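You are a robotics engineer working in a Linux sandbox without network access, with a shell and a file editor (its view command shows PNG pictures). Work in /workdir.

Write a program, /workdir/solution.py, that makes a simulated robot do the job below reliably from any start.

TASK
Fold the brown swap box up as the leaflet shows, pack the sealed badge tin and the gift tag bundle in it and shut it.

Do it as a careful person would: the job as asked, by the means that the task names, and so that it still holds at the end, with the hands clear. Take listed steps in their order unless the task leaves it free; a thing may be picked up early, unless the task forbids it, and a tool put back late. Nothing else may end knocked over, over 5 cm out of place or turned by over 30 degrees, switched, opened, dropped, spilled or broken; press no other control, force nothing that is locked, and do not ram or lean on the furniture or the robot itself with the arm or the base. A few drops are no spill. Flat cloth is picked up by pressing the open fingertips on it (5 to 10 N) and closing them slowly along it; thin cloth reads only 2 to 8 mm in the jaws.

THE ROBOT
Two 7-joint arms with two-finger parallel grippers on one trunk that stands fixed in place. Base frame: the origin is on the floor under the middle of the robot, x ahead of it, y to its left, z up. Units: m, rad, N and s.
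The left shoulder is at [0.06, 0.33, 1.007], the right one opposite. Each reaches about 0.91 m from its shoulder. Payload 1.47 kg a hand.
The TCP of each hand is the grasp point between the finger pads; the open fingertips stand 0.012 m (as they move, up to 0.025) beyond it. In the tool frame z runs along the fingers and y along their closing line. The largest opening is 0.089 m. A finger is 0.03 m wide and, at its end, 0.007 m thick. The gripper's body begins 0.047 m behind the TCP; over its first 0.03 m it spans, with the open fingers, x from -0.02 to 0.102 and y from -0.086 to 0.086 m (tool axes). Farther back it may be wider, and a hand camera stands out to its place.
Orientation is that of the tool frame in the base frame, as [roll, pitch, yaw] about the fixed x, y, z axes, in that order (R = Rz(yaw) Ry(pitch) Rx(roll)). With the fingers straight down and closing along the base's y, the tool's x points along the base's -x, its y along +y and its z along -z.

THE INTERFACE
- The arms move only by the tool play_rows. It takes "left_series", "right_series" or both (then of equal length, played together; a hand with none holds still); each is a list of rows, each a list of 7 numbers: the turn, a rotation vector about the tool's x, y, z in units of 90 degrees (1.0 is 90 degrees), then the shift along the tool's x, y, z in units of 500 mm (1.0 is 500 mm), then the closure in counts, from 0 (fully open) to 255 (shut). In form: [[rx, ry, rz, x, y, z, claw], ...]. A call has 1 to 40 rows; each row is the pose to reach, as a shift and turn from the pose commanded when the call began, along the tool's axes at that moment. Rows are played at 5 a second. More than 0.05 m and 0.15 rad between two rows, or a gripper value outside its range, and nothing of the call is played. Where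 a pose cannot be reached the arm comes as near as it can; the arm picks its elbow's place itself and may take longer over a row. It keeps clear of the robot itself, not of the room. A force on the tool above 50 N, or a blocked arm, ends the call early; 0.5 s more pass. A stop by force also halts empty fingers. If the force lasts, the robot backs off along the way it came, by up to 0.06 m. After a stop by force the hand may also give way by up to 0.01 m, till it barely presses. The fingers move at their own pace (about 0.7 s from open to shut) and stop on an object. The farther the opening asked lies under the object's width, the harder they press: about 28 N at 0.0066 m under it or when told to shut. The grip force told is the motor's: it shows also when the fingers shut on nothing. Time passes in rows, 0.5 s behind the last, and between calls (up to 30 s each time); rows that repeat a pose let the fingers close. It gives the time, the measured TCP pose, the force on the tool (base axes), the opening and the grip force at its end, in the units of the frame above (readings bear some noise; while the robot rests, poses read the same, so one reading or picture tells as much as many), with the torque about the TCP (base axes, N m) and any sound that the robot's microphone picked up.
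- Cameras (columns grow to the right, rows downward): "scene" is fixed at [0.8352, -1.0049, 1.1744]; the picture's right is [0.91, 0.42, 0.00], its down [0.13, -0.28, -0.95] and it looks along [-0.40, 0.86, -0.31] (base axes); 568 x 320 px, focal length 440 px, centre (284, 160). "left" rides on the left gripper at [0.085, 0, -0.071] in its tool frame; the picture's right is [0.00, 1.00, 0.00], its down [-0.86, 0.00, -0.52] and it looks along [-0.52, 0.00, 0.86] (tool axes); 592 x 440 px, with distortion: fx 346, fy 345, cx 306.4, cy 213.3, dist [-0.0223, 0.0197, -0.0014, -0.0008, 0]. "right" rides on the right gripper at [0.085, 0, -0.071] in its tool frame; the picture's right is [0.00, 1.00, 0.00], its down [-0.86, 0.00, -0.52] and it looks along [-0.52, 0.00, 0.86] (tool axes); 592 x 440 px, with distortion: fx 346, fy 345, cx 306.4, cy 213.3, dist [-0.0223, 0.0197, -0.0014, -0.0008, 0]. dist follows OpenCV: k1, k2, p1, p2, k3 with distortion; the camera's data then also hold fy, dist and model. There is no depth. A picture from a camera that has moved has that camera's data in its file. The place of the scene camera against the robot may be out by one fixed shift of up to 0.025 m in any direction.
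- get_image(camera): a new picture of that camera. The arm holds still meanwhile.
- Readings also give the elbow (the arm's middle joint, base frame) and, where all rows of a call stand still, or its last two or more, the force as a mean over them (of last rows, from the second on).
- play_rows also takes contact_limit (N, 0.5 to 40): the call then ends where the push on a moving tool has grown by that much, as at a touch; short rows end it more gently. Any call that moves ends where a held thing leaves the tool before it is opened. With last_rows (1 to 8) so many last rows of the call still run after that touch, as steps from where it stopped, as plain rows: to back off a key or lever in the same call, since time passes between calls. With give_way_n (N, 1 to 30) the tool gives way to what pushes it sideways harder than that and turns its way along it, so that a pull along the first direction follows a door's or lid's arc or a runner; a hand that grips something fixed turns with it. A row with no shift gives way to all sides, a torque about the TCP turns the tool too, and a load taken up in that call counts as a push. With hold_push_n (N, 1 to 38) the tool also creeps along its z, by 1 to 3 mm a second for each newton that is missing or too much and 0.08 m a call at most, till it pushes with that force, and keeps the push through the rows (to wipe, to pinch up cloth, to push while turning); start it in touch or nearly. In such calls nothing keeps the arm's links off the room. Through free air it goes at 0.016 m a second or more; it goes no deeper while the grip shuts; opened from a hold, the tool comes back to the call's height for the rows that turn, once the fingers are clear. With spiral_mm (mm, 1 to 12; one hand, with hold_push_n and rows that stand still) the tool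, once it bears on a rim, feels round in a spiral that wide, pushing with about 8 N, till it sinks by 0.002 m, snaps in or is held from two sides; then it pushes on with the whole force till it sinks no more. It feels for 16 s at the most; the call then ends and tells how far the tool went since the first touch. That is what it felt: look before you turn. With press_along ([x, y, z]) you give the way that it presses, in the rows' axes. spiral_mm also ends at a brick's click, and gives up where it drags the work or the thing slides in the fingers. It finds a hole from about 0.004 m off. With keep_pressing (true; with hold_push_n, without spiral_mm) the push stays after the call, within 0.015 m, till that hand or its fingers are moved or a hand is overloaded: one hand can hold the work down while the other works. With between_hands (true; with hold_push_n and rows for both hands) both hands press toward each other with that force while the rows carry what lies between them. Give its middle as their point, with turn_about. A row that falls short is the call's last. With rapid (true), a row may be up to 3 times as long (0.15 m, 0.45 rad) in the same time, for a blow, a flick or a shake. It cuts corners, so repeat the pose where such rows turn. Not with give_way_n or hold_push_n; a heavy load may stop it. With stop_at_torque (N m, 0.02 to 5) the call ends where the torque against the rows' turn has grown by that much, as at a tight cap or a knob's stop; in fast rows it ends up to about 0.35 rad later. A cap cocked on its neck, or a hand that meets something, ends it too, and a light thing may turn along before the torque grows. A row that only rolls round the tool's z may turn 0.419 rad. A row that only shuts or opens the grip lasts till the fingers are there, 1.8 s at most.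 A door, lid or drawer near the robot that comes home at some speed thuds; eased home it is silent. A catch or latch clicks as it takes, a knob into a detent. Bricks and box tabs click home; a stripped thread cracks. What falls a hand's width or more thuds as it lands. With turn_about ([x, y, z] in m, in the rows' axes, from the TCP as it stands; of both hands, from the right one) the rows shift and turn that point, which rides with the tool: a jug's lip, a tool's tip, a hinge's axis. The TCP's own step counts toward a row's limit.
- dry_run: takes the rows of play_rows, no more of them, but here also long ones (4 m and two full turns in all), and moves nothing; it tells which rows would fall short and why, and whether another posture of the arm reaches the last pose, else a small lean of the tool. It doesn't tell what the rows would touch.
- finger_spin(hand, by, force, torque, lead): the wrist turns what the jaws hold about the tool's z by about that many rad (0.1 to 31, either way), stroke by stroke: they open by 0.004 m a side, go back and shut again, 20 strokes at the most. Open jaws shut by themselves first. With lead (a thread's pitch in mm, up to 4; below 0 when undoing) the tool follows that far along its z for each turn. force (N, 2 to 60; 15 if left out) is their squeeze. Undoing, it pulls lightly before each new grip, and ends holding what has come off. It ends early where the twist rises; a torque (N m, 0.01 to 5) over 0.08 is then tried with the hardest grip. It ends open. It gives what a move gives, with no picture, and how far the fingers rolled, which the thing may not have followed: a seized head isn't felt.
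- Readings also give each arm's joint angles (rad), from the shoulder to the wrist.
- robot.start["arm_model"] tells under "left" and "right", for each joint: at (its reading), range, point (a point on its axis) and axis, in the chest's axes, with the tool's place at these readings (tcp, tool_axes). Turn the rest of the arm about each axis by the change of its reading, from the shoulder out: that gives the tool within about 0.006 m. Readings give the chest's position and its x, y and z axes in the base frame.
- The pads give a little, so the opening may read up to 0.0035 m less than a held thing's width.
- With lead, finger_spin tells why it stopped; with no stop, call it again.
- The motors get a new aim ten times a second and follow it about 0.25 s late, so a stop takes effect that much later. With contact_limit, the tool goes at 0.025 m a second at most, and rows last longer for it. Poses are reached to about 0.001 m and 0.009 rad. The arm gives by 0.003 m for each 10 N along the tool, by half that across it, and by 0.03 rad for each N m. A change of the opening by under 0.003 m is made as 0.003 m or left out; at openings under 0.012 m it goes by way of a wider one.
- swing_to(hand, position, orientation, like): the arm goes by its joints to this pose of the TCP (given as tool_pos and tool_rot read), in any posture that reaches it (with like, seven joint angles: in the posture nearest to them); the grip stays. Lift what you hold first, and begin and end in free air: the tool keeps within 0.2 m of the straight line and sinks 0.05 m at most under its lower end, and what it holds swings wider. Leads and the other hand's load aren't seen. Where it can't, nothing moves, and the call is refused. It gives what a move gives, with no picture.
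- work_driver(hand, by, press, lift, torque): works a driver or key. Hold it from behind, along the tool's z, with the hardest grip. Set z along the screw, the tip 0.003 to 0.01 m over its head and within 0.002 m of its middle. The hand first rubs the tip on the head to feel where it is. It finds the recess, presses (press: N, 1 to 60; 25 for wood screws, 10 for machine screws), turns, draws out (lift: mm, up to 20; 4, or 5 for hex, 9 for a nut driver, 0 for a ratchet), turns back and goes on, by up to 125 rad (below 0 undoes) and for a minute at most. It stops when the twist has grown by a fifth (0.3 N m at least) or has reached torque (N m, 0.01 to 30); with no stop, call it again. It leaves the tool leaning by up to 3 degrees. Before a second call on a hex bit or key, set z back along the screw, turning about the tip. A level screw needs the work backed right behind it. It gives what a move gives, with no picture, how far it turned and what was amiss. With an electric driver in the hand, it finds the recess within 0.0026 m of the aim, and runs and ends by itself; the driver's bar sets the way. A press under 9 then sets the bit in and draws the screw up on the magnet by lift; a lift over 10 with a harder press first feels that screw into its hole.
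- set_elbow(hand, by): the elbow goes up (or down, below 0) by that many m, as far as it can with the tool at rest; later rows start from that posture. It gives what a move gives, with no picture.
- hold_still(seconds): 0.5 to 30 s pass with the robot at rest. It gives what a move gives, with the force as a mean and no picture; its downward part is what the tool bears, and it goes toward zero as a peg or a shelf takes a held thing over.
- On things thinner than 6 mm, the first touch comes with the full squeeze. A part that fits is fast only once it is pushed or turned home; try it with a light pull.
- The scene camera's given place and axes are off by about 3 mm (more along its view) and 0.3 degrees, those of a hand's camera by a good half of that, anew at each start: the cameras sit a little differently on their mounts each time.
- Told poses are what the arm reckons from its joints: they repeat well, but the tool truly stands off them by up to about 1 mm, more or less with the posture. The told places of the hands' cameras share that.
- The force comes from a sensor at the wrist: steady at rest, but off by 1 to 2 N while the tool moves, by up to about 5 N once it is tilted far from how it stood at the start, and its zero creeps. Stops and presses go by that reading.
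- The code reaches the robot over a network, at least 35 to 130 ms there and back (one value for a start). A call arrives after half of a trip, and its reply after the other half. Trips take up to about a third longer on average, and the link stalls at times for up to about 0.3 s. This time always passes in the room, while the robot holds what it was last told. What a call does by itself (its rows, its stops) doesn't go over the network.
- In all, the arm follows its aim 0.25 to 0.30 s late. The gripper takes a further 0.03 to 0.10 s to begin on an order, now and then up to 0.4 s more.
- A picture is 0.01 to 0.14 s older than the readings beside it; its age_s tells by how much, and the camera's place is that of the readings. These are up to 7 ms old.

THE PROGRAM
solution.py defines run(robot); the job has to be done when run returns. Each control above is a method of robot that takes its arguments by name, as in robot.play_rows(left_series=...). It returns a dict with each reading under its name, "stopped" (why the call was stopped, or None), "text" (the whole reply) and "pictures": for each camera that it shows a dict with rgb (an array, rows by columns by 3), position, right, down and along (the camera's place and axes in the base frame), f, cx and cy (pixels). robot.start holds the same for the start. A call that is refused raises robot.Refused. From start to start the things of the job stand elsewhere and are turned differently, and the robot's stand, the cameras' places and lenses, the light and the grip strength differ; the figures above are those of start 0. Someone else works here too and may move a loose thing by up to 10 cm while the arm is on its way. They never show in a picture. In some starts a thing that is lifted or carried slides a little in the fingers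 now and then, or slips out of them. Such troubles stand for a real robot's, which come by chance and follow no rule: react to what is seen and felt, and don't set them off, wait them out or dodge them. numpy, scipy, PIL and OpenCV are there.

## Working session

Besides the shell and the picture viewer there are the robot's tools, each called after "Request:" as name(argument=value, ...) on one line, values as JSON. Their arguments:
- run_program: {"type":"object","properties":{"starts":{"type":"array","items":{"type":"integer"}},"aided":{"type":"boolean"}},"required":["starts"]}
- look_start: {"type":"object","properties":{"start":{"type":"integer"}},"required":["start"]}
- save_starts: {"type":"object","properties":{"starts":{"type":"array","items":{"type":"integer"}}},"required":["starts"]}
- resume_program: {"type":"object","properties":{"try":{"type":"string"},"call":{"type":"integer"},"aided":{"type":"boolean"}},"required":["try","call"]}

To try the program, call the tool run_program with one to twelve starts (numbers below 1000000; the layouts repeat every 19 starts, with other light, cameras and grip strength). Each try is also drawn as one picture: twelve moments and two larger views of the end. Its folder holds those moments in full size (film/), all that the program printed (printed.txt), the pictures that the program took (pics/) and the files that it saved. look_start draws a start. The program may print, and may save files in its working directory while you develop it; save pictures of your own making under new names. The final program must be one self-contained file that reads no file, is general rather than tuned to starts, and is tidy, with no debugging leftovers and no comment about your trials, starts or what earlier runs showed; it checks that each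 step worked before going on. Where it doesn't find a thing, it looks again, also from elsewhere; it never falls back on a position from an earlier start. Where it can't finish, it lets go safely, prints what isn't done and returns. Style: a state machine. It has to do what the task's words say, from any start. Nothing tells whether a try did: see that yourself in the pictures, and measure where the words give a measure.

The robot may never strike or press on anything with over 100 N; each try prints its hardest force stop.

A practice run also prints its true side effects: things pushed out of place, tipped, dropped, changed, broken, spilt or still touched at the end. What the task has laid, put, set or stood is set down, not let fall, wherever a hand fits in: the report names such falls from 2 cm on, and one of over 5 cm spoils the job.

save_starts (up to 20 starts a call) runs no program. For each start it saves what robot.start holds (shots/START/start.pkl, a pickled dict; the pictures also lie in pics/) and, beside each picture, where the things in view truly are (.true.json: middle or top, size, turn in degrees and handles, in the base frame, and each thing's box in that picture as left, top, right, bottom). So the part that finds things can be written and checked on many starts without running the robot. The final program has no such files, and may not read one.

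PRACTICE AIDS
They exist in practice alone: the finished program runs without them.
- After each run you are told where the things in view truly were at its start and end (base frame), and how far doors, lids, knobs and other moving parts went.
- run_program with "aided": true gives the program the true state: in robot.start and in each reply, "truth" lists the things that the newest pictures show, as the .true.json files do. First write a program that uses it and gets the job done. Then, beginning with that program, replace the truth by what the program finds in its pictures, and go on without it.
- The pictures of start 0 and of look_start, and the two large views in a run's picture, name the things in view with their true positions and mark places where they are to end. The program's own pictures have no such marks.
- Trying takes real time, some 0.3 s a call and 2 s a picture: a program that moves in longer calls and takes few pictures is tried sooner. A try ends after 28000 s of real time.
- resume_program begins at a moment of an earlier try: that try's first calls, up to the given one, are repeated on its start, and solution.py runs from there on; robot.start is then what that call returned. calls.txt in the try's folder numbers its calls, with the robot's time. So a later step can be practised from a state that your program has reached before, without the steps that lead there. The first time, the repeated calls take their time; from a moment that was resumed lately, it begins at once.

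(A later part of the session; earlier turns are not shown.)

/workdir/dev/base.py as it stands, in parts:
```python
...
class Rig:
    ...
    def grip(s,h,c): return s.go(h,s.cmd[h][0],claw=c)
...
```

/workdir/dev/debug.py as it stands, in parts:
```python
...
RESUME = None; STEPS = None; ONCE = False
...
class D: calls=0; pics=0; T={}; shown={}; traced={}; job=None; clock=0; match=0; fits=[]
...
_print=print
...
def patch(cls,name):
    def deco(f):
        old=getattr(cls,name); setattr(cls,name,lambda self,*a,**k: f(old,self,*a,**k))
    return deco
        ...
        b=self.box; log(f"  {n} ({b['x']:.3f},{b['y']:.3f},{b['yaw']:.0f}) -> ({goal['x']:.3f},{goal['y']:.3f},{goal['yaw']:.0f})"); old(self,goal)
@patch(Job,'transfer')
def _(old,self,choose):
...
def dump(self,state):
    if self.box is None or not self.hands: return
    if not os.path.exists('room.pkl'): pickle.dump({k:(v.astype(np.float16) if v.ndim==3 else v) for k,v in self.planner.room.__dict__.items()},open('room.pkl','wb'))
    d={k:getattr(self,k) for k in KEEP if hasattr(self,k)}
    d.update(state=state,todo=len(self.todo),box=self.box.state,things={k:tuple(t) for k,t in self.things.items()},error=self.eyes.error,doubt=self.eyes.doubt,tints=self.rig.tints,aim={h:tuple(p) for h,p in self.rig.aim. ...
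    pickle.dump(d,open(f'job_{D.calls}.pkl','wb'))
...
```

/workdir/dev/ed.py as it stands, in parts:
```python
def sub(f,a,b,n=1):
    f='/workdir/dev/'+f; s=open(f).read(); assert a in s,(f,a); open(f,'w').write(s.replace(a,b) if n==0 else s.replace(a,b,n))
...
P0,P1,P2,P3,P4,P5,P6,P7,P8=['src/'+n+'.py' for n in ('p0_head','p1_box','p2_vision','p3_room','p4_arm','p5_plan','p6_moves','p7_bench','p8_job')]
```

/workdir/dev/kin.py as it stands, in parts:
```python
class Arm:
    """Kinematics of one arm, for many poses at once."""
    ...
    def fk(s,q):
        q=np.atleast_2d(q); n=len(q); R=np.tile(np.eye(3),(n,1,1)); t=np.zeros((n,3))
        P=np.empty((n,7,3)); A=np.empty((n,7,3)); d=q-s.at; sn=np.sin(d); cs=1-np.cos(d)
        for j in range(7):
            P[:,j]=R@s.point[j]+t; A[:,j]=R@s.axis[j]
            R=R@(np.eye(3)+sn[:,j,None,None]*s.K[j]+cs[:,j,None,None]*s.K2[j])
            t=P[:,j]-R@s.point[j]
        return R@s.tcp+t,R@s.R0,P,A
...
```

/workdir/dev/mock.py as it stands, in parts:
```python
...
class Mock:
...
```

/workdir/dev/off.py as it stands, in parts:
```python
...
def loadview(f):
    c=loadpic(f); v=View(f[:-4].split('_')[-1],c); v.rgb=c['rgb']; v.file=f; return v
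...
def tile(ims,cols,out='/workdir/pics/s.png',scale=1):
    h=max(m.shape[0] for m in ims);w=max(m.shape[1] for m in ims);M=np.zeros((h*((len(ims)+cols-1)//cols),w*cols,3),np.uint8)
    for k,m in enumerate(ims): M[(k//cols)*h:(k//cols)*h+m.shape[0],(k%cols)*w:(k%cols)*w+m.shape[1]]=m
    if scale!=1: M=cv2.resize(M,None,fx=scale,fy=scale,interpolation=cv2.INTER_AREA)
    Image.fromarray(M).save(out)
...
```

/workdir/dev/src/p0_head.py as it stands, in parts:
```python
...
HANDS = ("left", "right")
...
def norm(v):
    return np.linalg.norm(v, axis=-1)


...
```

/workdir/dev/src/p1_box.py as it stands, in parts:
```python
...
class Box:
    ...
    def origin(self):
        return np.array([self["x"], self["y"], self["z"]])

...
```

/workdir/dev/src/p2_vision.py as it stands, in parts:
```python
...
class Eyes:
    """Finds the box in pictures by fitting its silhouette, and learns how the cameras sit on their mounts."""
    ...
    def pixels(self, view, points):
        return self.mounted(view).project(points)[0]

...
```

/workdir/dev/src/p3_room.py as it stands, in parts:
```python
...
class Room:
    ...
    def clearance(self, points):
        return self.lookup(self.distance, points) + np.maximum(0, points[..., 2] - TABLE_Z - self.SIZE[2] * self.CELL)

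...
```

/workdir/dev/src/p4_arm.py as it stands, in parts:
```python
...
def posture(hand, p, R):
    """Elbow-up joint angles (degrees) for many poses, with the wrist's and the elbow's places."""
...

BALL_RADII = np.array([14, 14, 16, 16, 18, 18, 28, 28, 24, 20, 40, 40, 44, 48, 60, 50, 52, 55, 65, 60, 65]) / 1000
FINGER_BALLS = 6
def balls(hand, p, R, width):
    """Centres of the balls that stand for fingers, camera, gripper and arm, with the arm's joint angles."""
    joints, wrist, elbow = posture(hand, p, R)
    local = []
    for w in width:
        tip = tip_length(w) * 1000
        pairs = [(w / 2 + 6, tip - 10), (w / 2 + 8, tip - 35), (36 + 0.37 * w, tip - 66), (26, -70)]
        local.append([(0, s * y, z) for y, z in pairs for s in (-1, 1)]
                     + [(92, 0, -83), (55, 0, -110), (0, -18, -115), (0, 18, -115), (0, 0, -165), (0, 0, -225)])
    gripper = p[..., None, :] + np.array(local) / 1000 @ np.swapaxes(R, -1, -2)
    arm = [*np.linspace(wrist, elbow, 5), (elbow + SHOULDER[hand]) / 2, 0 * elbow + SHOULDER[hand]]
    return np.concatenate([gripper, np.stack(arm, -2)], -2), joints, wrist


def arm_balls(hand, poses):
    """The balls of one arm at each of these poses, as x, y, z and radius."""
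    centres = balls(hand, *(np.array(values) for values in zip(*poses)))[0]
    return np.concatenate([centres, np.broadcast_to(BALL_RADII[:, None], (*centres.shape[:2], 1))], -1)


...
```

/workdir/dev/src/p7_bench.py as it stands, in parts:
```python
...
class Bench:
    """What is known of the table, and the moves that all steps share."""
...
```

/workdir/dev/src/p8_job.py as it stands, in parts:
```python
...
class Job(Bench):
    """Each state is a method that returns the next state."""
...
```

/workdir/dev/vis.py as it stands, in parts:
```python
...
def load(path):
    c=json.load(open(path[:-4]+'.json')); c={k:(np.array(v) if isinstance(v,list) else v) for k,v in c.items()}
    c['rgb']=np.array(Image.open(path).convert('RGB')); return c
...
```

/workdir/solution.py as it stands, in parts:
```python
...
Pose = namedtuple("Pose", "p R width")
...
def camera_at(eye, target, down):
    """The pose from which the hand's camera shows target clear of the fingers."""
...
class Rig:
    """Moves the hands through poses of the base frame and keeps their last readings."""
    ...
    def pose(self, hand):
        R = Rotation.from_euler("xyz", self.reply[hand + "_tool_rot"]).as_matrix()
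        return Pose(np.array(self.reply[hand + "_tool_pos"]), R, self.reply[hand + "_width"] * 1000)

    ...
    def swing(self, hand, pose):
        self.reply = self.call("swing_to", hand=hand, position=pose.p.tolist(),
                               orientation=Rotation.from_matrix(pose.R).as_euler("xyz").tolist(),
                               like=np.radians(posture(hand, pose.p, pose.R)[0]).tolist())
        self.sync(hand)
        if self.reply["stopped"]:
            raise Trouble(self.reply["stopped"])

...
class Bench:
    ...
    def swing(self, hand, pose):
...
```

View /workdir/pics/s.png

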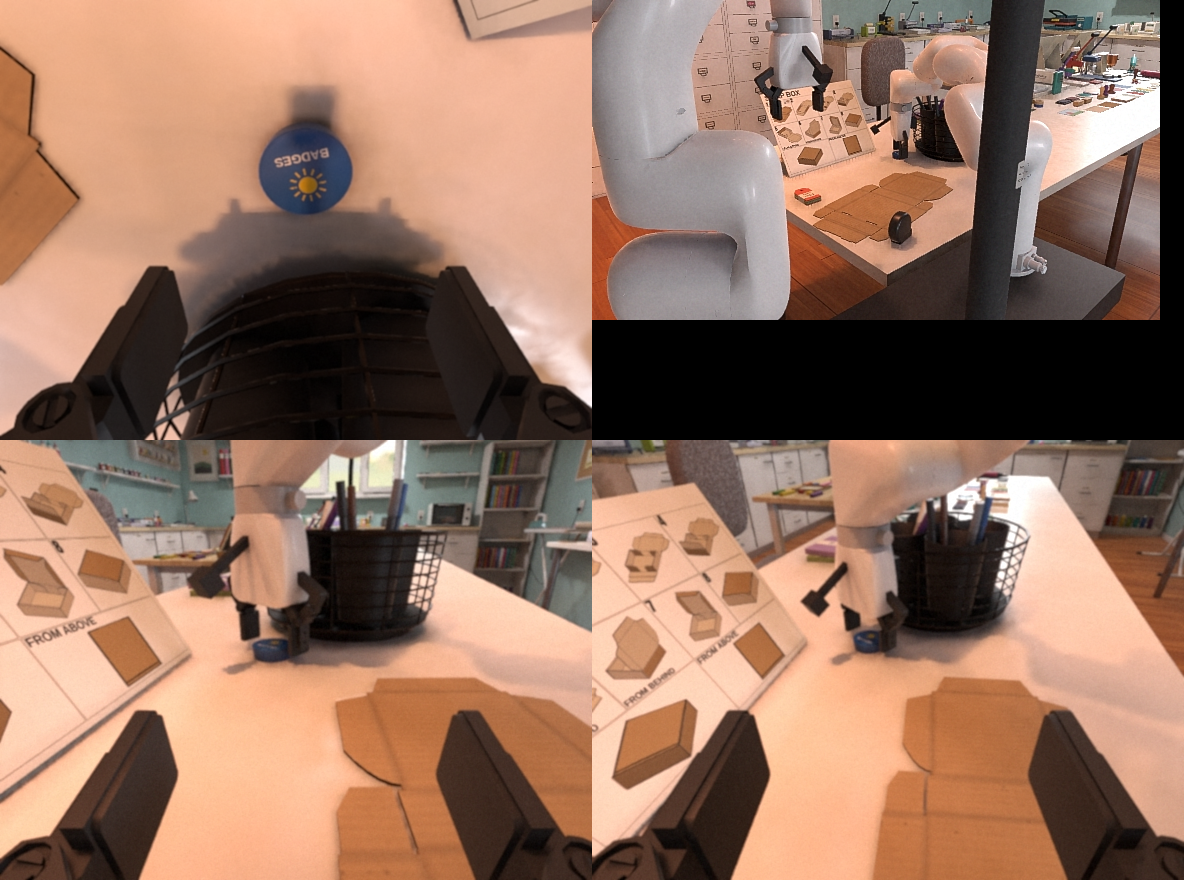

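```bash
cd /workdir/dev; cat src/p*.py > ../solution.py; cat >> ../solution.py <<'E'


def run(robot):
    import pickle
    rig = Rig(robot)
    out = []
    rig.swing('left', camera_at(np.array([450, 150, 1100.]), np.array([450, -250, 1080.]), -Z))
    for yaw in (0, 1.57, -1.2):
        R = Rotation.from_euler('xyz', [np.pi, 0, yaw]).as_matrix()
        rig.swing('right', Pose(np.array([0.45, -0.17, 1.0]), R, 85))
        out.append((rig.pose('right').p, rig.pose('right').R))
        robot.get_image(camera='left')
    pickle.dump(out, open('poses.pkl', 'wb'))
E
python3 -m py_compile ../solution.py
```

```text
(no output)
```

Request:
run_program(starts=[35], aided=true)

```text
start 35: the program ran to its end; ended at 13 s after 7 calls; force stops 0; side effects: none; picture: runs/093_start35/film.png
truly, at the start (base frame, m): brown swap box middle [0.438, -0.284, 0.737], turned -169.0 degrees; sealed badge tin middle [0.686, -0.62, 0.743], turned 162.0 degrees; brown swap box inside top [0.438, -0.285, 0.738], turned -169.0 degrees; gift tag bundle middle [0.619, -0.182, 0.743], turned -92.0 degrees; brown swap box inner wall middle [0.41, -0.138, 0.737], turned to 0.0 degrees (shut 90.0, open 0.0); brown swap box right lid wing middle [0.388, -0.491, 0.737], turned to 0.0 degrees (shut 90.0, open 0.0); brown swap box wall top middle [0.415, -0.163, 0.737], turned to -0.0 degrees (shut 90.0, open 0.0); brown swap box right back ear middle [0.36, -0.398, 0.737], turned to 0.0 degrees (shut 90.0, open 0.0); brown swap box front wall middle [0.419, -0.187, 0.737], turned to -0.2 degrees (shut 90.0, open 0.0); brown swap box lid middle [0.474, -0.471, 0.737], turned to 0.0 degrees (shut 90.0, open 0.0); felt pen middle [0.544, -0.716, 0.86], turned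 -91.0 degrees; tape measure case middle [0.28, -0.221, 0.771], turned -75.0 degrees; brown swap box back wall middle [0.456, -0.38, 0.737], turned to 0.0 degrees (shut 90.0, open 0.0); brown swap box left front ear middle [0.515, -0.167, 0.737], turned to -0.0 degrees (shut 90.0, open 0.0); brown swap box right front ear middle [0.323, -0.203, 0.737], turned to -0.0 degrees (shut 90.0, open 0.0); brown swap box lid flap middle [0.49, -0.558, 0.737], turned to 0.1 degrees (shut 90.0, open 0.0)
truly, at the end (base frame, m): brown swap box middle [0.438, -0.284, 0.737], turned -169.0 degrees; sealed badge tin middle [0.686, -0.62, 0.743], turned 162.0 degrees; brown swap box inside top [0.438, -0.285, 0.738], turned -169.0 degrees; gift tag bundle middle [0.619, -0.182, 0.743], turned -92.0 degrees; brown swap box front wall middle [0.419, -0.187, 0.737], turned to -0.2 degrees (shut 90.0, open 0.0); brown swap box wall top middle [0.415, -0.163, 0.737], turned to -0.0 degrees (shut 90.0, open 0.0); brown swap box inner wall middle [0.41, -0.138, 0.737], turned to 0.0 degrees (shut 90.0, open 0.0); brown swap box left front ear middle [0.515, -0.167, 0.737], turned to -0.0 degrees (shut 90.0, open 0.0); brown swap box left side middle [0.534, -0.265, 0.737], turned to -0.0 degrees (shut 90.0, open 0.0); tape measure case middle [0.28, -0.221, 0.771], turned -75.0 degrees; brown swap box right front ear middle [0.323, -0.203, 0.737], turned to -0.0 degrees (shut 90.0, open 0.0); brown swap box right side middle [0.341, -0.302, 0.737], turned to -0.0 degrees (shut 90.0, open 0.0); brown swap box back wall middle [0.456, -0.38, 0.737], turned to 0.0 degrees (shut 90.0, open 0.0); brown swap box left back ear middle [0.552, -0.361, 0.737], turned to 0.0 degrees (shut 90.0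, open 0.0); brown swap box right back ear middle [0.36, -0.398, 0.737], turned to 0.0 degrees (shut 90.0, open 0.0); brown swap box lid middle [0.474, -0.471, 0.737], turned to 0.0 degrees (shut 90.0, open 0.0)
truly, parts that move: brown swap box inner wall turns from 90 (shut) to 0 (open) degrees: 0 at the start, 0 to 0 on the way, 0 at the end; brown swap box right lid wing turns from 90 (shut) to 0 (open) degrees: 0 at the start, 0 to 0 on the way, 0 at the end; brown swap box wall top turns from 90 (shut) to 0 (open) degrees: -0 at the start, -0 to -0 on the way, -0 at the end; brown swap box right back ear turns from 90 (shut) to 0 (open) degrees: 0 at the start, 0 to 0 on the way, 0 at the end; brown swap box front wall turns from 90 (shut) to 0 (open) degrees: -0.2 at the start, -0.2 to -0.2 on the way, -0.2 at the end; brown swap box lid turns from 90 (shut) to 0 (open) degrees: 0 at the start, 0 to 0 on the way, 0 at the end; brown swap box back wall turns from 90 (shut) to 0 (open) degrees: 0 at the start, 0 to 0 on the way, 0 at the end; brown swap box left front ear turns from 90 (shut) to 0 (open) degrees: -0 at the start, -0 to -0 on the way, -0 at the end
```

```bash
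cd /workdir/dev; cat > t44.py <<'E'
exec(open('off.py').read())
fs=[f for f in sorted(glob.glob('/workdir/runs/093_start35/pics/*.png')) if '000_' not in f]
P=pickle.load(open('/workdir/runs/093_start35/poses.pkl','rb'))
eyes=Eyes(); ims=[]
for f,(p,R) in zip(fs,P):
    v=loadview(f); im=cv2.resize(v.rgb,None,fx=2,fy=2,interpolation=cv2.INTER_CUBIC)
    b=arm_balls('right',[Pose(p,R,85.)])[0][:15]
    px=eyes.pixels(v,b[:,:3])
    for c,q in zip(b,px): cv2.circle(im,tuple(np.round(q*2+0.5).astype(int).tolist()),int(2*c[3]*v.focal[0]/norm(c[:3]-v.eye)),(0,255,0),1)
    q=eyes.pixels(v,np.array([p+R@[-0.053,0,z] for z in (-0.088,-0.14)]))
    for a in q: cv2.circle(im,tuple(np.round(a*2+0.5).astype(int).tolist()),3,(255,0,0),-1)
    ims.append(im[0:600,380:820])
tile(ims,3)
E
python3 t44.py
```

```text
(no output)
```

View /workdir/pics/s.png

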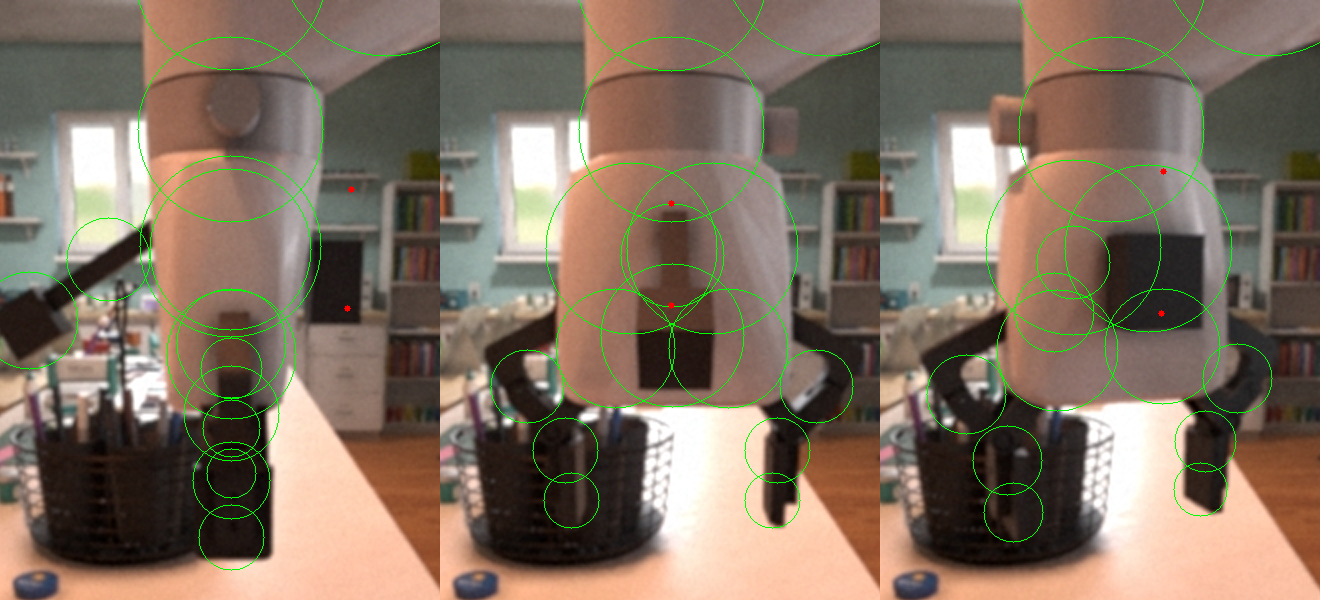

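```bash
cd /workdir/dev; cat mock.py; cat ed.py; sed -n 1,60p kin.py; nproc; cat ../runs/090_start35/calls.txt | head -3
```

```text
# kinematic dry run: mock.py RUNGLOB  (room from that run's survey pictures)
import sys,os
exec(open('/workdir/dev/off.py').read()); exec(open('/workdir/dev/debug.py').read())
np.set_printoptions(precision=3,suppress=True,linewidth=200)
class Refused(Exception): pass
class Mock:
    Refused=Refused
    def __init__(s,k):
        s.start=pickle.load(open(f'/workdir/shots/{k}/start.pkl','rb')); s.r={a:b for a,b in s.start.items() if a not in('pictures','truth')}; s.r.update(text='',stopped=None); s.hold=0
    def out(s): return dict(s.r)
    def swing_to(s,hand,position,orientation,like):
        s.r[hand+'_tool_pos']=position; s.r[hand+'_tool_rot']=orientation; s.r['clock']+=2; return s.out()
    def play_rows(s,**k):
        for h in HANDS:
            rows=k.get(h+'_series')
            if not rows: continue
            assert len(rows)<=40
            a=np.vstack([np.zeros(7),rows]); assert norm(np.diff(a[:,3:6],axis=0)).max()*0.5<=0.05
            Rs=Rotation.from_rotvec(a[:,:3]*np.pi/2); assert (Rs[:-1].inv()*Rs[1:]).magnitude().max()<=0.15
            R=Rotation.from_euler('xyz',s.r[h+'_tool_rot']); s.r[h+'_tool_pos']=s.r[h+'_tool_pos']+R.apply(a[-1,3:6]*0.5); s.r[h+'_tool_rot']=(R*Rs[-1]).as_euler('xyz')
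            w=0.0887*(1-a[-1,6]/255); s.r[h+'_width']=w+(0.005 if 0.04<w<0.048 else 0)
            s.r[h+'_wrist_force']=-k.get('hold_push_n',0)*R.apply(k.get('press_along',[0,0,1]))
            s.r['clock']+=0.5+len(rows)/5
        return s.out()
for run_ in sys.argv[1:]:
    k=int(run_.split('start')[1]); print('#########',k); os.makedirs('/tmp/mock',exist_ok=True); os.chdir('/tmp/mock'); os.environ['MOCK']='1'
    V=[loadview(f) for f in runpics(run_)][:8]; it=iter(V)
    def view(self,hand):
        v=next(it,V[0]) if not D.job.hands else V[0]; v.index=0; v.call=0; return v
    Rig.view=view; Bench.measure=lambda *a: None; Eyes.agreement=lambda *a: 1; Bench.pinch=lambda self,h,*a: self.rig.grip(h,0)
    Job.sight=lambda self,h,t,z: t._replace(origin=np.r_[t.origin[:2],z])
    if not hasattr(Job,'_st'): Job._st=Job.spot_things
    Job.spot_things=lambda self,v,k: set() if self.hands else Job._st(self,v,k)
    D.calls=0; t=time.time(); run(Mock(k%19)); print('cpu',time.time()-t)
def sub(f,a,b,n=1):
    f='/workdir/dev/'+f; s=open(f).read(); assert a in s,(f,a); open(f,'w').write(s.replace(a,b) if n==0 else s.replace(a,b,n))
def cut(f,a,b,new):
    f='/workdir/dev/'+f; s=open(f).read(); i=s.index(a); j=s.index(b,i+1) if b else len(s); open(f,'w').write(s[:i]+new+s[j:])
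P0,P1,P2,P3,P4,P5,P6,P7,P8=['src/'+n+'.py' for n in ('p0_head','p1_box','p2_vision','p3_room','p4_arm','p5_plan','p6_moves','p7_bench','p8_job')]
class Arm:
    """Kinematics of one arm, for many poses at once."""
    def __init__(s,start,hand):
        m=start['arm_model'][hand]
        C=np.array(start['chest axes']).T; c=np.array(start['chest position'])
        s.at=np.array(m['at']); s.lo,s.hi=np.array(m['range']).T
        s.point=np.array(m['point'])@C.T+c
        ax=np.array(m['axis'])@C.T; s.axis=ax/np.linalg.norm(ax,axis=1)[:,None]
        s.tcp=C@np.array(m['tcp'])+c
        s.R0=Rot.from_matrix(C@np.array(m['tool_axes']).T).as_matrix()
        s.shoulder=s.point[0]
        s.K=np.array([np.cross(np.eye(3),a) for a in s.axis]); s.K2=s.K@s.K
        s.sign=np.sign(s.axis[0][2])
    def fk(s,q):
        q=np.atleast_2d(q); n=len(q); R=np.tile(np.eye(3),(n,1,1)); t=np.zeros((n,3))
        P=np.empty((n,7,3)); A=np.empty((n,7,3)); d=q-s.at; sn=np.sin(d); cs=1-np.cos(d)
        for j in range(7):
            P[:,j]=R@s.point[j]+t; A[:,j]=R@s.axis[j]
            R=R@(np.eye(3)+sn[:,j,None,None]*s.K[j]+cs[:,j,None,None]*s.K2[j])
            t=P[:,j]-R@s.point[j]
        return R@s.tcp+t,R@s.R0,P,A
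    def seed(s,p,R):
        """An elbow-up posture pointing at each pose, with the wrist rolled to suit."""
        d=p-0.2*R[:,:,2]-s.shoulder; r=np.hypot(d[:,0],d[:,1]); az=np.arctan2(d[:,1],d[:,0])
        q=np.zeros((len(p),7)); q[:,0]=s.sign*az
        q[:,1]=np.interp(r,[0.25,0.45,0.6,0.72],[-0.5,0.2,0.7,1.25]); q[:,3]=np.interp(r,[0.25,0.45,0.6,0.72],[2.7,2.0,1.3,0.5])
        q[:,5]=np.pi-q[:,3]-q[:,1]
        _,Rs,_,A=s.fk(q)
        M=Rs.transpose(0,2,1)@R
        roll=np.arctan2(M[:,1,0]-M[:,0,1],M[:,0,0]+M[:,1,1])
        q[:,6]=np.clip(roll*np.sign((A[:,6]*Rs[:,:,2]).sum(1)),s.lo[6],s.hi[6])
        return q
    def ik(s,p,R,q=None,iters=30):
        p=np.atleast_2d(p); R=np.reshape(R,(-1,3,3)); q=s.seed(p,R) if q is None else np.array(np.broadcast_to(q,(len(p),7)))
        for it in range(iters+1):
            pc,Rc,P,A=s.fk(q)
            e=np.hstack([p-pc,0.25*Rot.from_matrix(R@Rc.transpose(0,2,1)).as_rotvec()])
            err=np.linalg.norm(e,axis=1)
            if it==iters or err.max()<1e-4: break
            J=np.concatenate([np.cross(A,pc[:,None]-P),0.25*A],2).transpose(0,2,1)
            dq=(J.transpose(0,2,1)@np.linalg.solve(J@J.transpose(0,2,1)+4e-4*np.eye(6),e[:,:,None]))[:,:,0]
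            dq*=np.minimum(1,0.4/np.maximum(np.abs(dq).max(1),1e-9))[:,None]
            q=np.clip(q+dq,s.lo+0.03,s.hi-0.03)
        return q,err
2
1 4.2 s swing_to
2 4.3 s get_image
3 10.1 s swing_to
```

```bash
cd /workdir/dev; python3 - <<'E'
exec(open('ed.py').read())
sub(P4,"BALL_RADII = np.array([14, 14, 16, 16, 18, 18, 28, 28, 24, 20, 40, 40, 44, 48, 60, 50, 52, 55, 65, 60, 65]) / 1000",
"BALL_RADII = np.array([14, 14, 16, 16, 18, 18, 28, 28, 24, 20, 28, 40, 40, 44, 48, 60, 50, 52, 55, 65, 60, 65]) / 1000")
sub(P4,"""                     + [(92, 0, -83), (55, 0, -110), (0, -18, -115), (0, 18, -115), (0, 0, -165), (0, 0, -225)])""",
"""                     + [(92, 0, -83), (55, 0, -110), (-38, 0, -100), (0, -18, -115), (0, 18, -115), (0, 0, -165),
                        (0, 0, -225)])""")
E
grep -n "BALL_RADII\|FINGER_BALLS" src/*.py | cut -c1-150; head -5 kin.py; for k in $(seq 0 18); do ls -d ../runs/0[789]*_start* | awk -v k=$k -F'start' '($2%19)==k' | while read d; do [ -f $d/room.pkl -a -f $d/job_14.pkl ] && echo -n "$(basename $d) "; done; echo; done
```

```text
src/p4_arm.py:92:BALL_RADII = np.array([14, 14, 16, 16, 18, 18, 28, 28, 24, 20, 28, 40, 40, 44, 48, 60, 50, 52, 55, 65, 60, 65]) / 1000
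src/p4_arm.py:93:FINGER_BALLS = 6
src/p4_arm.py:114:    return np.concatenate([centres, np.broadcast_to(BALL_RADII[:, None], (*centres.shape[:2], 1))], -1)
src/p4_arm.py:120:    return (np.sqrt(np.abs(squares)) - BALL_RADII - BALL_RADII[:, None]).min((-1, -2))
src/p5_plan.py:60:    return centres[centres[..., 2] - BALL_RADII < TABLE_Z + 0.045]
src/p5_plan.py:81:                 "table": excess(BALL_RADII + TABLE_Z - centres[..., 2], -0.008, 0.004)[..., FINGER_BALLS:],
src/p5_plan.py:82:                 "trunk": excess(BALL_RADII + 0.2 - centres[..., 0], 0, 0.01) * (centres[..., 2] < 0.9)}
src/p5_plan.py:87:            terms["room"] = excess(np.minimum(BALL_RADII - self.room.clearance(centres), 0.03), -0.015, 0.007)
src/p5_plan.py:89:            gap = (norm(centres[..., None, :] - obstacles[:, :3]) - obstacles[:, 3]).min(-1) - BALL_RADII
class Arm:
    """Kinematics of one arm, for many poses at once."""
    def __init__(s,start,hand):
        m=start['arm_model'][hand]
        C=np.array(start['chest axes']).T; c=np.array(start['chest position'])
079_start19 084_start38 
078_start1 084_start39 
072_start2 079_start21 085_start40 086_start40 087_start40 
078_start3 085_start41 
072_start4 084_start42 090_start23 
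078_start5 085_start43 
072_start6 084_start44 090_start25 
078_start7 079_start26 085_start45 
079_start27 085_start46 
072_start9 084_start47 085_start47 090_start28 
072_start10 079_start29 085_start48 
078_start11 079_start30 090_start49 
078_start12 090_start50 
072_start13 079_start32 090_start51 
078_start14 079_start33 090_start52 
078_start15 090_start53 
072_start16 090_start35 
072_start17 084_start55 090_start36 
078_start18 084_start37 085_start37 
```

```bash
cd /workdir/dev; cat > mock2.py <<'E'
# kinematic dry run from a run's room.pkl and job_14.pkl: mock2.py [old] RUN...
import sys,os
exec(open('/workdir/dev/off.py').read()); exec(open('/workdir/dev/debug.py').read())
Rot=Rotation; exec(open('/workdir/dev/kin.py').read())
s_=open('/workdir/dev/mock.py').read(); exec(s_[s_.index('np.set_print'):s_.index('for run_ in')])
args=sys.argv[1:]
if args[0]=='old': BALL_RADII[10]=0.0; args=args[1:]
OUT=[]
def log(*a):
    t=' '.join(map(str,a))
    if any(w in t for w in('cost','==','transfer','SWING','slide (','drag (')): OUT.append(t)
class V: index=0; call=0; hand='left'
@patch(Rig,'swing')
def _(old,self,hand,pose):
    a=self.aim[hand]; old(self,hand,pose)
    q=np.radians(np.linspace(posture(hand,a.p,a.R)[0],posture(hand,pose.p,pose.R)[0],25))
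    p,R,_,_=ARMS[hand].fk(q)
    b=arm_balls(hand,[Pose(x,y,a.width) for x,y in zip(p,R)])[:,:16]
    c=D.job.planner.room.clearance(b[...,:3])-b[...,3]
    i,j=np.unravel_index(c.argmin(),c.shape)
    SW.append((hand,p,R,b))
    if c.min()<0.005 and c.min()<min(c[0].min(),c[-1].min())-0.003 and b[i,j,0]>0.35: log(f'   SWING {hand} {a.p.round(2)}->{pose.p.round(2)} c={c.min()*1000:.0f} t={i} ball {j} at {b[i,j,:3].round(2)}')
for run_ in args:
    k=int(run_.split('start')[1]); os.makedirs('/tmp/mock%d'%os.getpid(),exist_ok=True); os.chdir('/tmp/mock%d'%os.getpid())
    Rig.view=lambda self,hand: V; Bench.measure=lambda *a: None; Eyes.agreement=lambda *a: 1; Bench.pinch=lambda self,h,*a: self.rig.grip(h,0)
    Job.sight=lambda self,h,t,z: t._replace(origin=np.r_[t.origin[:2],z]); Job.spot_things=lambda *a: set()
    m=Mock(k%19); ARMS={h:Arm(m.start,h) for h in HANDS}; RESUME=(run_,14); OUT.clear(); SW=[]
    aim=pickle.load(open(f'/workdir/runs/{run_}/job_14.pkl','rb'))['aim']
    for h in HANDS: m.r[h+'_tool_pos']=aim[h][0]; m.r[h+'_tool_rot']=Rotation.from_matrix(aim[h][1]).as_euler('xyz')
    m.start=m.r; D.calls=0; t=time.time(); run(m)
    _print('#########',run_,k%19,'cpu',round(time.time()-t),'moves',sum('slide (' in o or 'drag (' in o for o in OUT))
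    last=''
    for o in OUT:
        if o.startswith('=='): last=o[3:o.find('t=')]
        elif 'slide (' not in o and 'drag (' not in o: _print('  ',last[:22],o.strip())
    sys.stdout.flush()
E
A="084_start38 084_start39 085_start40 085_start41 090_start23 085_start43 090_start25 085_start45 085_start46 090_start28"; B="085_start48 090_start49 090_start50 090_start51 090_start52 090_start53 090_start35 090_start36 085_start37"
export OMP_NUM_THREADS=1 OPENBLAS_NUM_THREADS=1
(python3 mock2.py $A > /tmp/newA.txt 2>&1; python3 mock2.py old $A > /tmp/oldA.txt 2>&1) & (python3 mock2.py $B > /tmp/newB.txt 2>&1; python3 mock2.py old $B > /tmp/oldB.txt 2>&1) & sleep 150; cat /tmp/newA.txt | cut -c1-170
```

```text
The box is folded, packed and shut.
######### 084_start38 0 cpu 67 moves 1
    transfer tags right tilt 15 cost 7.1 [0.59  0.212] 311 -> [ 0.635 -0.375] 300 (0s)
   fold the left side up  cost 6 1l:touch{arms: 5}
   fold the right side up cost 6 1r:touch{arms: 5}
   roll the inner wall in cost 7 3l:down{arms: 6}
   pack the tags   transfer tags right tilt 0 cost 0.4 [ 0.635 -0.375] 300 -> [ 0.513 -0.072] 14 (0s)
   pack the tin   transfer tin right tilt 12 cost 0.9 [ 0.769 -0.234] 309 -> [ 0.57  -0.056] 284 (1s)
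```

```bash
sleep 570; cat /tmp/newA.txt /tmp/newB.txt | grep -v "^The box" | cut -c1-150
```

```text
######### 084_start38 0 cpu 67 moves 1
    transfer tags right tilt 15 cost 7.1 [0.59  0.212] 311 -> [ 0.635 -0.375] 300 (0s)
   fold the left side up  cost 6 1l:touch{arms: 5}
   fold the right side up cost 6 1r:touch{arms: 5}
   roll the inner wall in cost 7 3l:down{arms: 6}
   pack the tags   transfer tags right tilt 0 cost 0.4 [ 0.635 -0.375] 300 -> [ 0.513 -0.072] 14 (0s)
   pack the tin   transfer tin right tilt 12 cost 0.9 [ 0.769 -0.234] 309 -> [ 0.57  -0.056] 284 (1s)
######### 084_start39 1 cpu 116 moves 3
    transfer tags left tilt 45 cost 14.5 [0.572 0.302] 239 -> [ 0.635 -0.3  ] 210 (1s)
    SWING left [0.27 0.56 1.05]->[0.6  0.18 0.88] c=-43 t=16 ball 8 at [0.64 0.34 1.05]
   fold the left side up  cost 7 1l:touch{arms: 5}
   fold the right side up cost 6 1r:touch{arms: 5}
   roll the inner wall in cost 6 3l:down{arms: 6}
   roll the inner wall in SWING left [0.27 0.56 1.05]->[0.57 0.05 0.88] c=-38 t=17 ball 8 at [0.63 0.35 1.03]
   pack the tags   transfer tags right tilt 0 cost 0.1 [ 0.635 -0.3  ] 210 -> [ 0.529 -0.075] 201 (0s)
   pack the tin   transfer tin right tilt 12 cost 0.8 [ 0.755 -0.054] 290 -> [ 0.583 -0.052] 291 (1s)
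   pack the tin   SWING right [ 0.27 -0.56  1.05]->[ 0.73 -0.07  0.95] c=-5 t=21 ball 8 at [ 0.79 -0.15  1.08]
######### 085_start40 2 cpu 131 moves 4
   fold the left side up  cost 6 1r:touch{arms: 5}
   fold the left side up  transfer tags right tilt 0 cost 6.8 [0.475 0.161] 336 -> [ 0.66  -0.275] 330 (0s)
   fold the left side up  cost 36 0l:slide{room: 36}
   fold the right side up cost 5 1l:touch{arms: 5}
   roll the inner wall in cost 6 3l:down{arms: 6}
   pack the tags   transfer tags right tilt 0 cost 0.3 [ 0.66  -0.275] 330 -> [0.559 0.135] 21 (0s)
   pack the tin   transfer tin right tilt 45 cost 15.3 [ 0.877 -0.063] 270 -> [ 0.485 -0.075] 30 (3s)
   pack the tin   cost 10 0r:carry{reach: 3, wrist: 3}
   pack the tin   transfer tin left tilt 0 cost 0.0 [ 0.485 -0.075] 105 -> [0.613 0.158] 111 (1s)
######### 085_start41 3 cpu 179 moves 7
    transfer tags left tilt 45 cost 19.0 [0.499 0.277] 242 -> [ 0.635 -0.25 ] 210 (0s)
    transfer tin right tilt -15 cost 14.7 [ 0.729 -0.003] 149 -> [ 0.71  -0.325] 150 (0s)
   fold the left side up  cost 7 1r:touch{arms: 5}
   fold the right side up cost 5 1l:touch{arms: 5}
   roll the inner wall in cost 6 3l:down{arms: 6}
   pack the tags   transfer tags right tilt 0 cost 0.1 [ 0.635 -0.25 ] 210 -> [ 0.529 -0.   ] 201 (0s)
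   pack the tin   transfer tin right tilt 0 cost 0.0 [ 0.71  -0.325] 285 -> [0.583 0.023] 291 (1s)
######### 090_start23 4 cpu 165 moves 6
    transfer tags right tilt 0 cost 4.6 [ 0.523 -0.056] 17 -> [ 0.61  -0.475] 30 (0s)
   fold the left side up  cost 5 1r:touch{arms: 5}
   fold the right side up cost 7 1l:touch{arms: 5}
   roll the inner wall in cost 7 3r:down{arms: 6}
   pack the tags   transfer tags right tilt 0 cost 0.2 [ 0.61  -0.475] 30 -> [ 0.567 -0.132] 346 (0s)
   pack the tin   transfer tin right tilt 0 cost 0.4 [ 0.473 -0.53 ] 358 -> [ 0.509 -0.119] 436 (1s)
######### 085_start48 10 cpu 113 moves 3
    transfer tags right tilt 0 cost 6.4 [0.45 0.21] 282 -> [ 0.635 -0.325] 270 (0s)
   fold the left side up  cost 7 1l:touch{arms: 5}
   fold the right side up cost 6 1r:touch{arms: 5}
   roll the inner wall in cost 6 3l:down{arms: 6}
   roll the inner wall in SWING left [0.27 0.56 1.05]->[0.57 0.05 0.88] c=-14 t=18 ball 8 at [0.63 0.33 1.02]
   pack the tags   transfer tags right tilt 0 cost 0.3 [ 0.635 -0.325] 270 -> [0.5   0.027] 208 (0s)
   pack the tin   transfer tin left tilt 30 cost 5.3 [0.816 0.032] 259 -> [ 0.61 -0.15] 270 (3s)
   pack the tin   transfer tin right tilt 0 cost 0.0 [ 0.61 -0.15] 300 -> [0.551 0.056] 298 (1s)
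######### 090_start49 11 cpu 122 moves 3
    transfer tags left tilt 0 cost 6.9 [0.578 0.24 ] 343 -> [0.385 0.125] 330 (0s)
   fold the left side up  cost 7 1l:touch{arms: 5}
   fold the right side up cost 6 1r:touch{arms: 5}
   roll the inner wall in cost 6 3l:down{arms: 6}
   pack the tags   transfer tags left tilt 0 cost 0.2 [0.385 0.125] 330 -> [ 0.558 -0.042] 14 (0s)
   pack the tin   transfer tin right tilt 12 cost 1.0 [ 0.752 -0.042] 290 -> [ 0.615 -0.026] 284 (1s)
######### 090_start50 12 cpu 116 moves 3
    transfer tags right tilt 30 cost 8.1 [0.494 0.319] 353 -> [ 0.635 -0.25 ] 0 (0s)
   fold the left side up  cost 7 1r:touch{arms: 5}
   fold the right side up cost 6 1l:touch{arms: 5}
   roll the inner wall in cost 6 3l:down{arms: 6}
   pack the tags   transfer tags right tilt 0 cost 0.1 [ 0.635 -0.25 ] 0 -> [0.528 0.063] 14 (0s)
   pack the tin   transfer tin left tilt -12 cost 0.8 [0.752 0.081] 97 -> [0.585 0.079] 104 (1s)
######### 090_start51 13 cpu 110 moves 3
    transfer tags left tilt 0 cost 8.4 [0.508 0.197] 151 -> [0.685 0.35 ] 150 (0s)
   fold the left side up  cost 6 1l:touch{arms: 5}
   fold the left side up  transfer tin right tilt 45 cost 23.8 [0.691 0.252] 300 -> [ 0.71  -0.325] 330 (1s)
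   fold the left side up  cost 8 0r:carry{reach: 2, wrist: 4}
   fold the right side up cost 6 1r:touch{arms: 5}
   roll the inner wall in cost 7 3r:down{wrist: 2, arms: 6}
   pack the tags   transfer tags left tilt 0 cost 0.2 [0.685 0.35 ] 150 -> [ 0.572 -0.005] 180 (0s)
   pack the tin   transfer tin right tilt 0 cost 0.0 [ 0.71  -0.325] 630 -> [ 0.631 -0.007] 270 (1s)
######### 090_start52 14 cpu 109 moves 2
    transfer tags right tilt 0 cost 10.7 [0.51 0.16] 333 -> [ 0.685 -0.45 ] 330 (0s)
   fold the left side up  cost 6 1r:touch{arms: 5}
   fold the right side up cost 7 1l:touch{arms: 5}
   roll the inner wall in cost 7 3r:down{wrist: 2, arms: 6}
   pack the tags   transfer tags right tilt 0 cost 0.1 [ 0.685 -0.45 ] 330 -> [ 0.542 -0.062] 353 (0s)
   pack the tin   transfer tin right tilt 30 cost 5.4 [ 0.81  -0.086] 271 -> [0.61 0.15] 270 (3s)
   pack the tin   transfer tin left tilt 0 cost 0.0 [0.61 0.15] 270 -> [ 0.601 -0.071] 263 (1s)
######### 090_start53 15 cpu 83 moves 2
   fold the left side up  cost 6 1l:touch{arms: 5}
   fold the right side up cost 6 1r:touch{arms: 5}
   roll the inner wall in cost 7 3l:down{wrist: 2, arms: 6}
   pack the tags   transfer tags right tilt 0 cost 0.3 [0.397 0.138] 320 -> [ 0.558 -0.207] 14 (0s)
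   pack the tin   transfer tin right tilt -12 cost 3.6 [ 0.757 -0.132] 122 -> [ 0.615 -0.191] 284 (1s)
```

```bash
sleep 575; cat /tmp/newA.txt /tmp/newB.txt | grep -v "^The box" | grep -v "touch{arms: 5}\|down{arms: 6}\|down{wrist: 2, arms: 6}" | awk '/start43/{p=1} /start48/{p=0} /start35/{p=1} p' | cut -c1-150
```

```text
######### 085_start43 5 cpu 108 moves 3
    transfer tags left tilt 30 cost 14.6 [0.64  0.344] 210 -> [ 0.66 -0.2 ] 210 (0s)
   pack the tags   transfer tags right tilt 0 cost 0.1 [ 0.66 -0.2 ] 210 -> [0.543 0.063] 194 (0s)
   pack the tin   transfer tin right tilt 45 cost 5.9 [ 0.836 -0.065] 261 -> [ 0.61 -0.15] 240 (3s)
   pack the tin   transfer tin right tilt 0 cost 0.0 [ 0.61 -0.15] 285 -> [0.6   0.079] 284 (1s)
######### 090_start25 6 cpu 82 moves 2
    SWING left [0.27 0.56 1.05]->[ 0.45 -0.02  0.88] c=2 t=14 ball 8 at [0.59 0.27 1.06]
   fold the left side up  SWING left [0.27 0.56 1.05]->[ 0.52 -0.1   0.88] c=-36 t=14 ball 8 at [0.64 0.26 1.08]
   fold the back ears in  SWING left [0.27 0.56 1.05]->[ 0.52 -0.11  0.88] c=-41 t=14 ball 8 at [0.65 0.26 1.08]
   press the tabs home   SWING left [0.27 0.56 1.05]->[ 0.53 -0.09  0.88] c=-37 t=17 ball 8 at [0.63 0.26 1.05]
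   press the tabs home   SWING left [0.27 0.56 1.05]->[ 0.45 -0.16  0.88] c=-19 t=15 ball 8 at [0.62 0.28 1.07]
   raise the back wall   SWING left [0.27 0.56 1.05]->[ 0.61 -0.02  0.88] c=-81 t=15 ball 8 at [0.69 0.29 1.08]
   fold the left wing   SWING left [0.27 0.56 1.05]->[ 0.59 -0.04  0.94] c=-57 t=18 ball 8 at [0.66 0.27 1.07]
   fold the right wing   SWING left [0.27 0.56 1.05]->[ 0.59 -0.04  0.94] c=-57 t=18 ball 8 at [0.66 0.27 1.07]
   fold the flap   SWING left [0.27 0.56 1.05]->[ 0.59 -0.01  0.94] c=-56 t=18 ball 8 at [0.66 0.29 1.08]
   pack the tags   transfer tags left tilt 0 cost 0.4 [0.561 0.137] 98 -> [ 0.573 -0.088] 166 (0s)
   pack the tin   transfer tin right tilt 30 cost 6.4 [ 0.817 -0.133] 270 -> [0.41  0.025] 270 (3s)
   pack the tin   transfer tin right tilt 0 cost 0.0 [0.41  0.025] 435 -> [ 0.63  -0.104] 436 (1s)
######### 085_start45 7 cpu 114 moves 3
   fold the front ears in transfer tags left tilt 0 cost 6.8 [0.621 0.285] 153 -> [0.36 0.1 ] 300 (0s)
   fold the front ears in SWING left [0.27 0.56 1.05]->[0.61 0.29 0.88] c=-5 t=18 ball 4 at [0.63 0.41 1.  ]
   roll the inner wall in SWING left [0.27 0.56 1.05]->[0.57 0.06 0.88] c=3 t=15 ball 8 at [0.61 0.41 1.05]
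   pack the tags   transfer tags left tilt -12 cost 4.7 [0.36 0.1 ] 480 -> [ 0.544 -0.045] 201 (0s)
   pack the tags   cost 5
   pack the tin   transfer tin right tilt 58 cost 7.7 [ 0.828 -0.062] 245 -> [ 0.635 -0.25 ] 240 (2s)
   pack the tin   transfer tin right tilt 0 cost 0.0 [ 0.635 -0.25 ] 285 -> [ 0.598 -0.022] 291 (1s)
######### 085_start46 8 cpu 99 moves 2
    transfer tags left tilt 0 cost 5.6 [0.624 0.255] 309 -> [ 0.51 -0.2 ] 300 (0s)
   pack the tags   transfer tags right tilt 0 cost 0.5 [ 0.51 -0.2 ] 300 -> [0.544 0.075] 21 (0s)
   pack the tin   transfer tin right tilt -12 cost 10.4 [ 0.787 -0.115] 450 -> [0.598 0.098] 111 (1s)
   pack the tin   cost 8 0r:carry{reach: 2, room: 5}
######### 090_start28 9 cpu 176 moves 5
    transfer tags right tilt 0 cost 6.2 [ 0.469 -0.156] 290 -> [ 0.31 -0.55] 300 (0s)
    transfer tin right tilt -15 cost 9.2 [ 0.677 -0.51 ] 365 -> [ 0.635 -0.175] 30 (0s)
    SWING right [ 0.27 -0.56  1.05]->[ 0.67 -0.5   0.88] c=-74 t=15 ball 5 at [ 0.58 -0.61  1.04]
   press the tabs home   transfer tin left tilt 15 cost 6.1 [ 0.635 -0.175] 225 -> [ 0.285 -0.325] 210 (1s)
   press the tabs home   SWING left [0.27 0.56 1.05]->[ 0.63 -0.17  0.88] c=-34 t=22 ball 8 at [ 0.72 -0.12  1.01]
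   pack the tags   transfer tags right tilt 0 cost 0.3 [ 0.31 -0.55] 300 -> [ 0.582 -0.132] 346 (0s)
   pack the tin   transfer tin left tilt 0 cost 0.0 [ 0.285 -0.325] 255 -> [ 0.524 -0.119] 256 (1s)
######### 090_start35 16 cpu 210 moves 8
   fold the right side up transfer tags right tilt 0 cost 4.9 [ 0.62  -0.182] 269 -> [ 0.31  -0.475] 270 (0s)
   fold the front ears in cost 7 1l:sweep{reach: 2} 2l:sweep{room: 2}
   fold the back ears in  transfer tags right tilt 0 cost 9.2 [ 0.31  -0.475] 270 -> [ 0.685 -0.25 ] 300 (0s)
   fold the left wing   transfer tags right tilt 0 cost 5.0 [ 0.685 -0.25 ] 300 -> [ 0.46 -0.6 ] 300 (0s)
   pack the tags   transfer tags right tilt 0 cost 0.3 [ 0.46 -0.6 ] 300 -> [ 0.543 -0.193] 346 (0s)
   pack the tin   transfer tin right tilt -12 cost 1.2 [ 0.684 -0.62 ] 364 -> [ 0.6   -0.209] 436 (1s)
   pack the tin   SWING right [ 0.27 -0.56  1.05]->[ 0.66 -0.61  0.95] c=-20 t=15 ball 5 at [ 0.57 -0.66  1.09]
######### 090_start36 17 cpu 117 moves 3
   roll the inner wall in SWING left [0.27 0.56 1.05]->[0.6  0.09 0.88] c=-1 t=14 ball 8 at [0.62 0.44 1.07]
   press the tabs home   transfer tags left tilt 0 cost 3.4 [0.425 0.151] 13 -> [0.36  0.175] 0 (0s)
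   pack the tags   transfer tags left tilt 0 cost 0.1 [0.36  0.175] 0 -> [ 0.573 -0.117] 14 (0s)
   pack the tin   transfer tin left tilt 45 cost 34.3 [0.86  0.014] 225 -> [0.36  0.175] 180 (3s)
   pack the tin   SWING left [0.27 0.56 1.05]->[0.83 0.03 0.95] c=-85 t=15 ball 4 at [0.74 0.42 1.1 ]
   pack the tin   cost 10 0l:carry{reach: 5}
   pack the tin   transfer tin right tilt 0 cost 0.0 [0.36  0.175] 285 -> [ 0.63  -0.101] 284 (1s)
######### 085_start37 18 cpu 114 moves 3
    transfer tags right tilt 0 cost 6.0 [0.432 0.191] 241 -> [ 0.635 -0.325] 240 (0s)
   roll the inner wall in SWING left [0.27 0.56 1.05]->[0.55 0.06 0.88] c=-4 t=18 ball 8 at [0.62 0.32 1.02]
   pack the tags   transfer tags right tilt 0 cost 0.2 [ 0.635 -0.325] 240 -> [0.5   0.027] 208 (0s)
   pack the tin   transfer tin right tilt 12 cost 0.8 [ 0.718 -0.08 ] 297 -> [0.551 0.056] 298 (1s)
```

```bash
sleep 420; cat /tmp/oldA.txt /tmp/oldB.txt | grep -v "^The box" | grep -v SWING | grep -v "tilt 0 cost 0\." | cut -c1-130 | head -90
```

```text
######### 084_start38 0 cpu 44 moves 1
    transfer tags right tilt 15 cost 7.1 [0.59  0.212] 311 -> [ 0.635 -0.375] 300 (0s)
   pack the tin   transfer tin right tilt 12 cost 0.9 [ 0.769 -0.234] 309 -> [ 0.57  -0.056] 284 (1s)
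######### 084_start39 1 cpu 85 moves 3
    transfer tags left tilt 45 cost 14.5 [0.572 0.302] 239 -> [ 0.635 -0.3  ] 210 (0s)
   pack the tin   transfer tin right tilt 12 cost 0.8 [ 0.755 -0.054] 290 -> [ 0.583 -0.052] 291 (1s)
######### 085_start40 2 cpu 50 moves 1
   fold the left side up  transfer tags right tilt 0 cost 5.6 [0.475 0.161] 336 -> [ 0.66  -0.275] 330 (0s)
   pack the tin   transfer tin right tilt 45 cost 11.2 [ 0.877 -0.063] 270 -> [ 0.61 -0.15] 240 (2s)
######### 085_start41 3 cpu 101 moves 4
    transfer tags left tilt 45 cost 19.0 [0.499 0.277] 242 -> [ 0.635 -0.25 ] 210 (0s)
    transfer tin right tilt -15 cost 14.7 [ 0.729 -0.003] 149 -> [ 0.71  -0.325] 150 (0s)
######### 090_start23 4 cpu 104 moves 4
    transfer tags right tilt 0 cost 8.1 [ 0.523 -0.056] 197 -> [ 0.66  -0.425] 120 (0s)
    transfer tin right tilt 0 cost 10.2 [ 0.473 -0.53 ] 358 -> [ 0.285 -0.55 ] 0 (0s)
######### 085_start43 5 cpu 83 moves 3
    transfer tags left tilt 30 cost 12.2 [0.64  0.344] 210 -> [ 0.66 -0.2 ] 210 (0s)
   fold the left side up  cost 9 0l:slide{room: 9}
   pack the tin   transfer tin right tilt 45 cost 5.9 [ 0.836 -0.065] 261 -> [ 0.61 -0.15] 240 (2s)
######### 090_start25 6 cpu 60 moves 2
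   pack the tin   transfer tin right tilt 30 cost 6.4 [ 0.817 -0.133] 270 -> [0.41  0.025] 270 (2s)
######### 085_start48 10 cpu 93 moves 3
    transfer tags right tilt 0 cost 6.4 [0.45 0.21] 282 -> [ 0.635 -0.325] 270 (0s)
   pack the tin   transfer tin left tilt 30 cost 5.3 [0.816 0.032] 259 -> [ 0.61 -0.15] 270 (2s)
######### 090_start49 11 cpu 99 moves 3
    transfer tags left tilt 0 cost 6.9 [0.578 0.24 ] 343 -> [0.385 0.125] 330 (0s)
   pack the tin   transfer tin right tilt 12 cost 1.0 [ 0.752 -0.042] 290 -> [ 0.615 -0.026] 284 (1s)
######### 090_start50 12 cpu 92 moves 3
    transfer tags right tilt 30 cost 7.9 [0.494 0.319] 353 -> [ 0.635 -0.25 ] 0 (0s)
   pack the tin   transfer tin left tilt -12 cost 0.8 [0.752 0.081] 97 -> [0.585 0.079] 104 (1s)
######### 090_start51 13 cpu 69 moves 2
    transfer tags left tilt 0 cost 8.4 [0.508 0.197] 151 -> [0.685 0.35 ] 150 (0s)
######### 090_start52 14 cpu 71 moves 2
    transfer tags right tilt 0 cost 10.7 [0.51 0.16] 333 -> [ 0.685 -0.45 ] 330 (0s)
   pack the tin   transfer tin right tilt 30 cost 5.4 [ 0.81  -0.086] 271 -> [0.61 0.15] 270 (2s)
######### 090_start53 15 cpu 57 moves 2
   pack the tin   transfer tin right tilt -12 cost 1.6 [ 0.757 -0.132] 422 -> [ 0.615 -0.191] 284 (0s)
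######### 090_start35 16 cpu 160 moves 8
    transfer tags right tilt 0 cost 6.5 [ 0.62  -0.182] 269 -> [ 0.66  -0.175] 270 (0s)
   fold the front ears in cost 7 1l:sweep{reach: 2} 2l:sweep{room: 2}
   raise the back wall   transfer tags right tilt 0 cost 5.4 [ 0.66  -0.175] 270 -> [ 0.385 -0.575] 270 (0s)
   pack the tin   transfer tin right tilt -12 cost 1.2 [ 0.684 -0.62 ] 364 -> [ 0.6   -0.209] 436 (1s)
######### 090_start36 17 cpu 67 moves 2
    transfer tags right tilt 0 cost 5.8 [0.425 0.151] 193 -> [ 0.66  -0.275] 180 (0s)
   pack the tin   transfer tin left tilt 58 cost 12.0 [0.86  0.014] 225 -> [ 0.61 -0.15] 210 (3s)
   pack the tin   cost 5 0l:carry{reach: 3}
```

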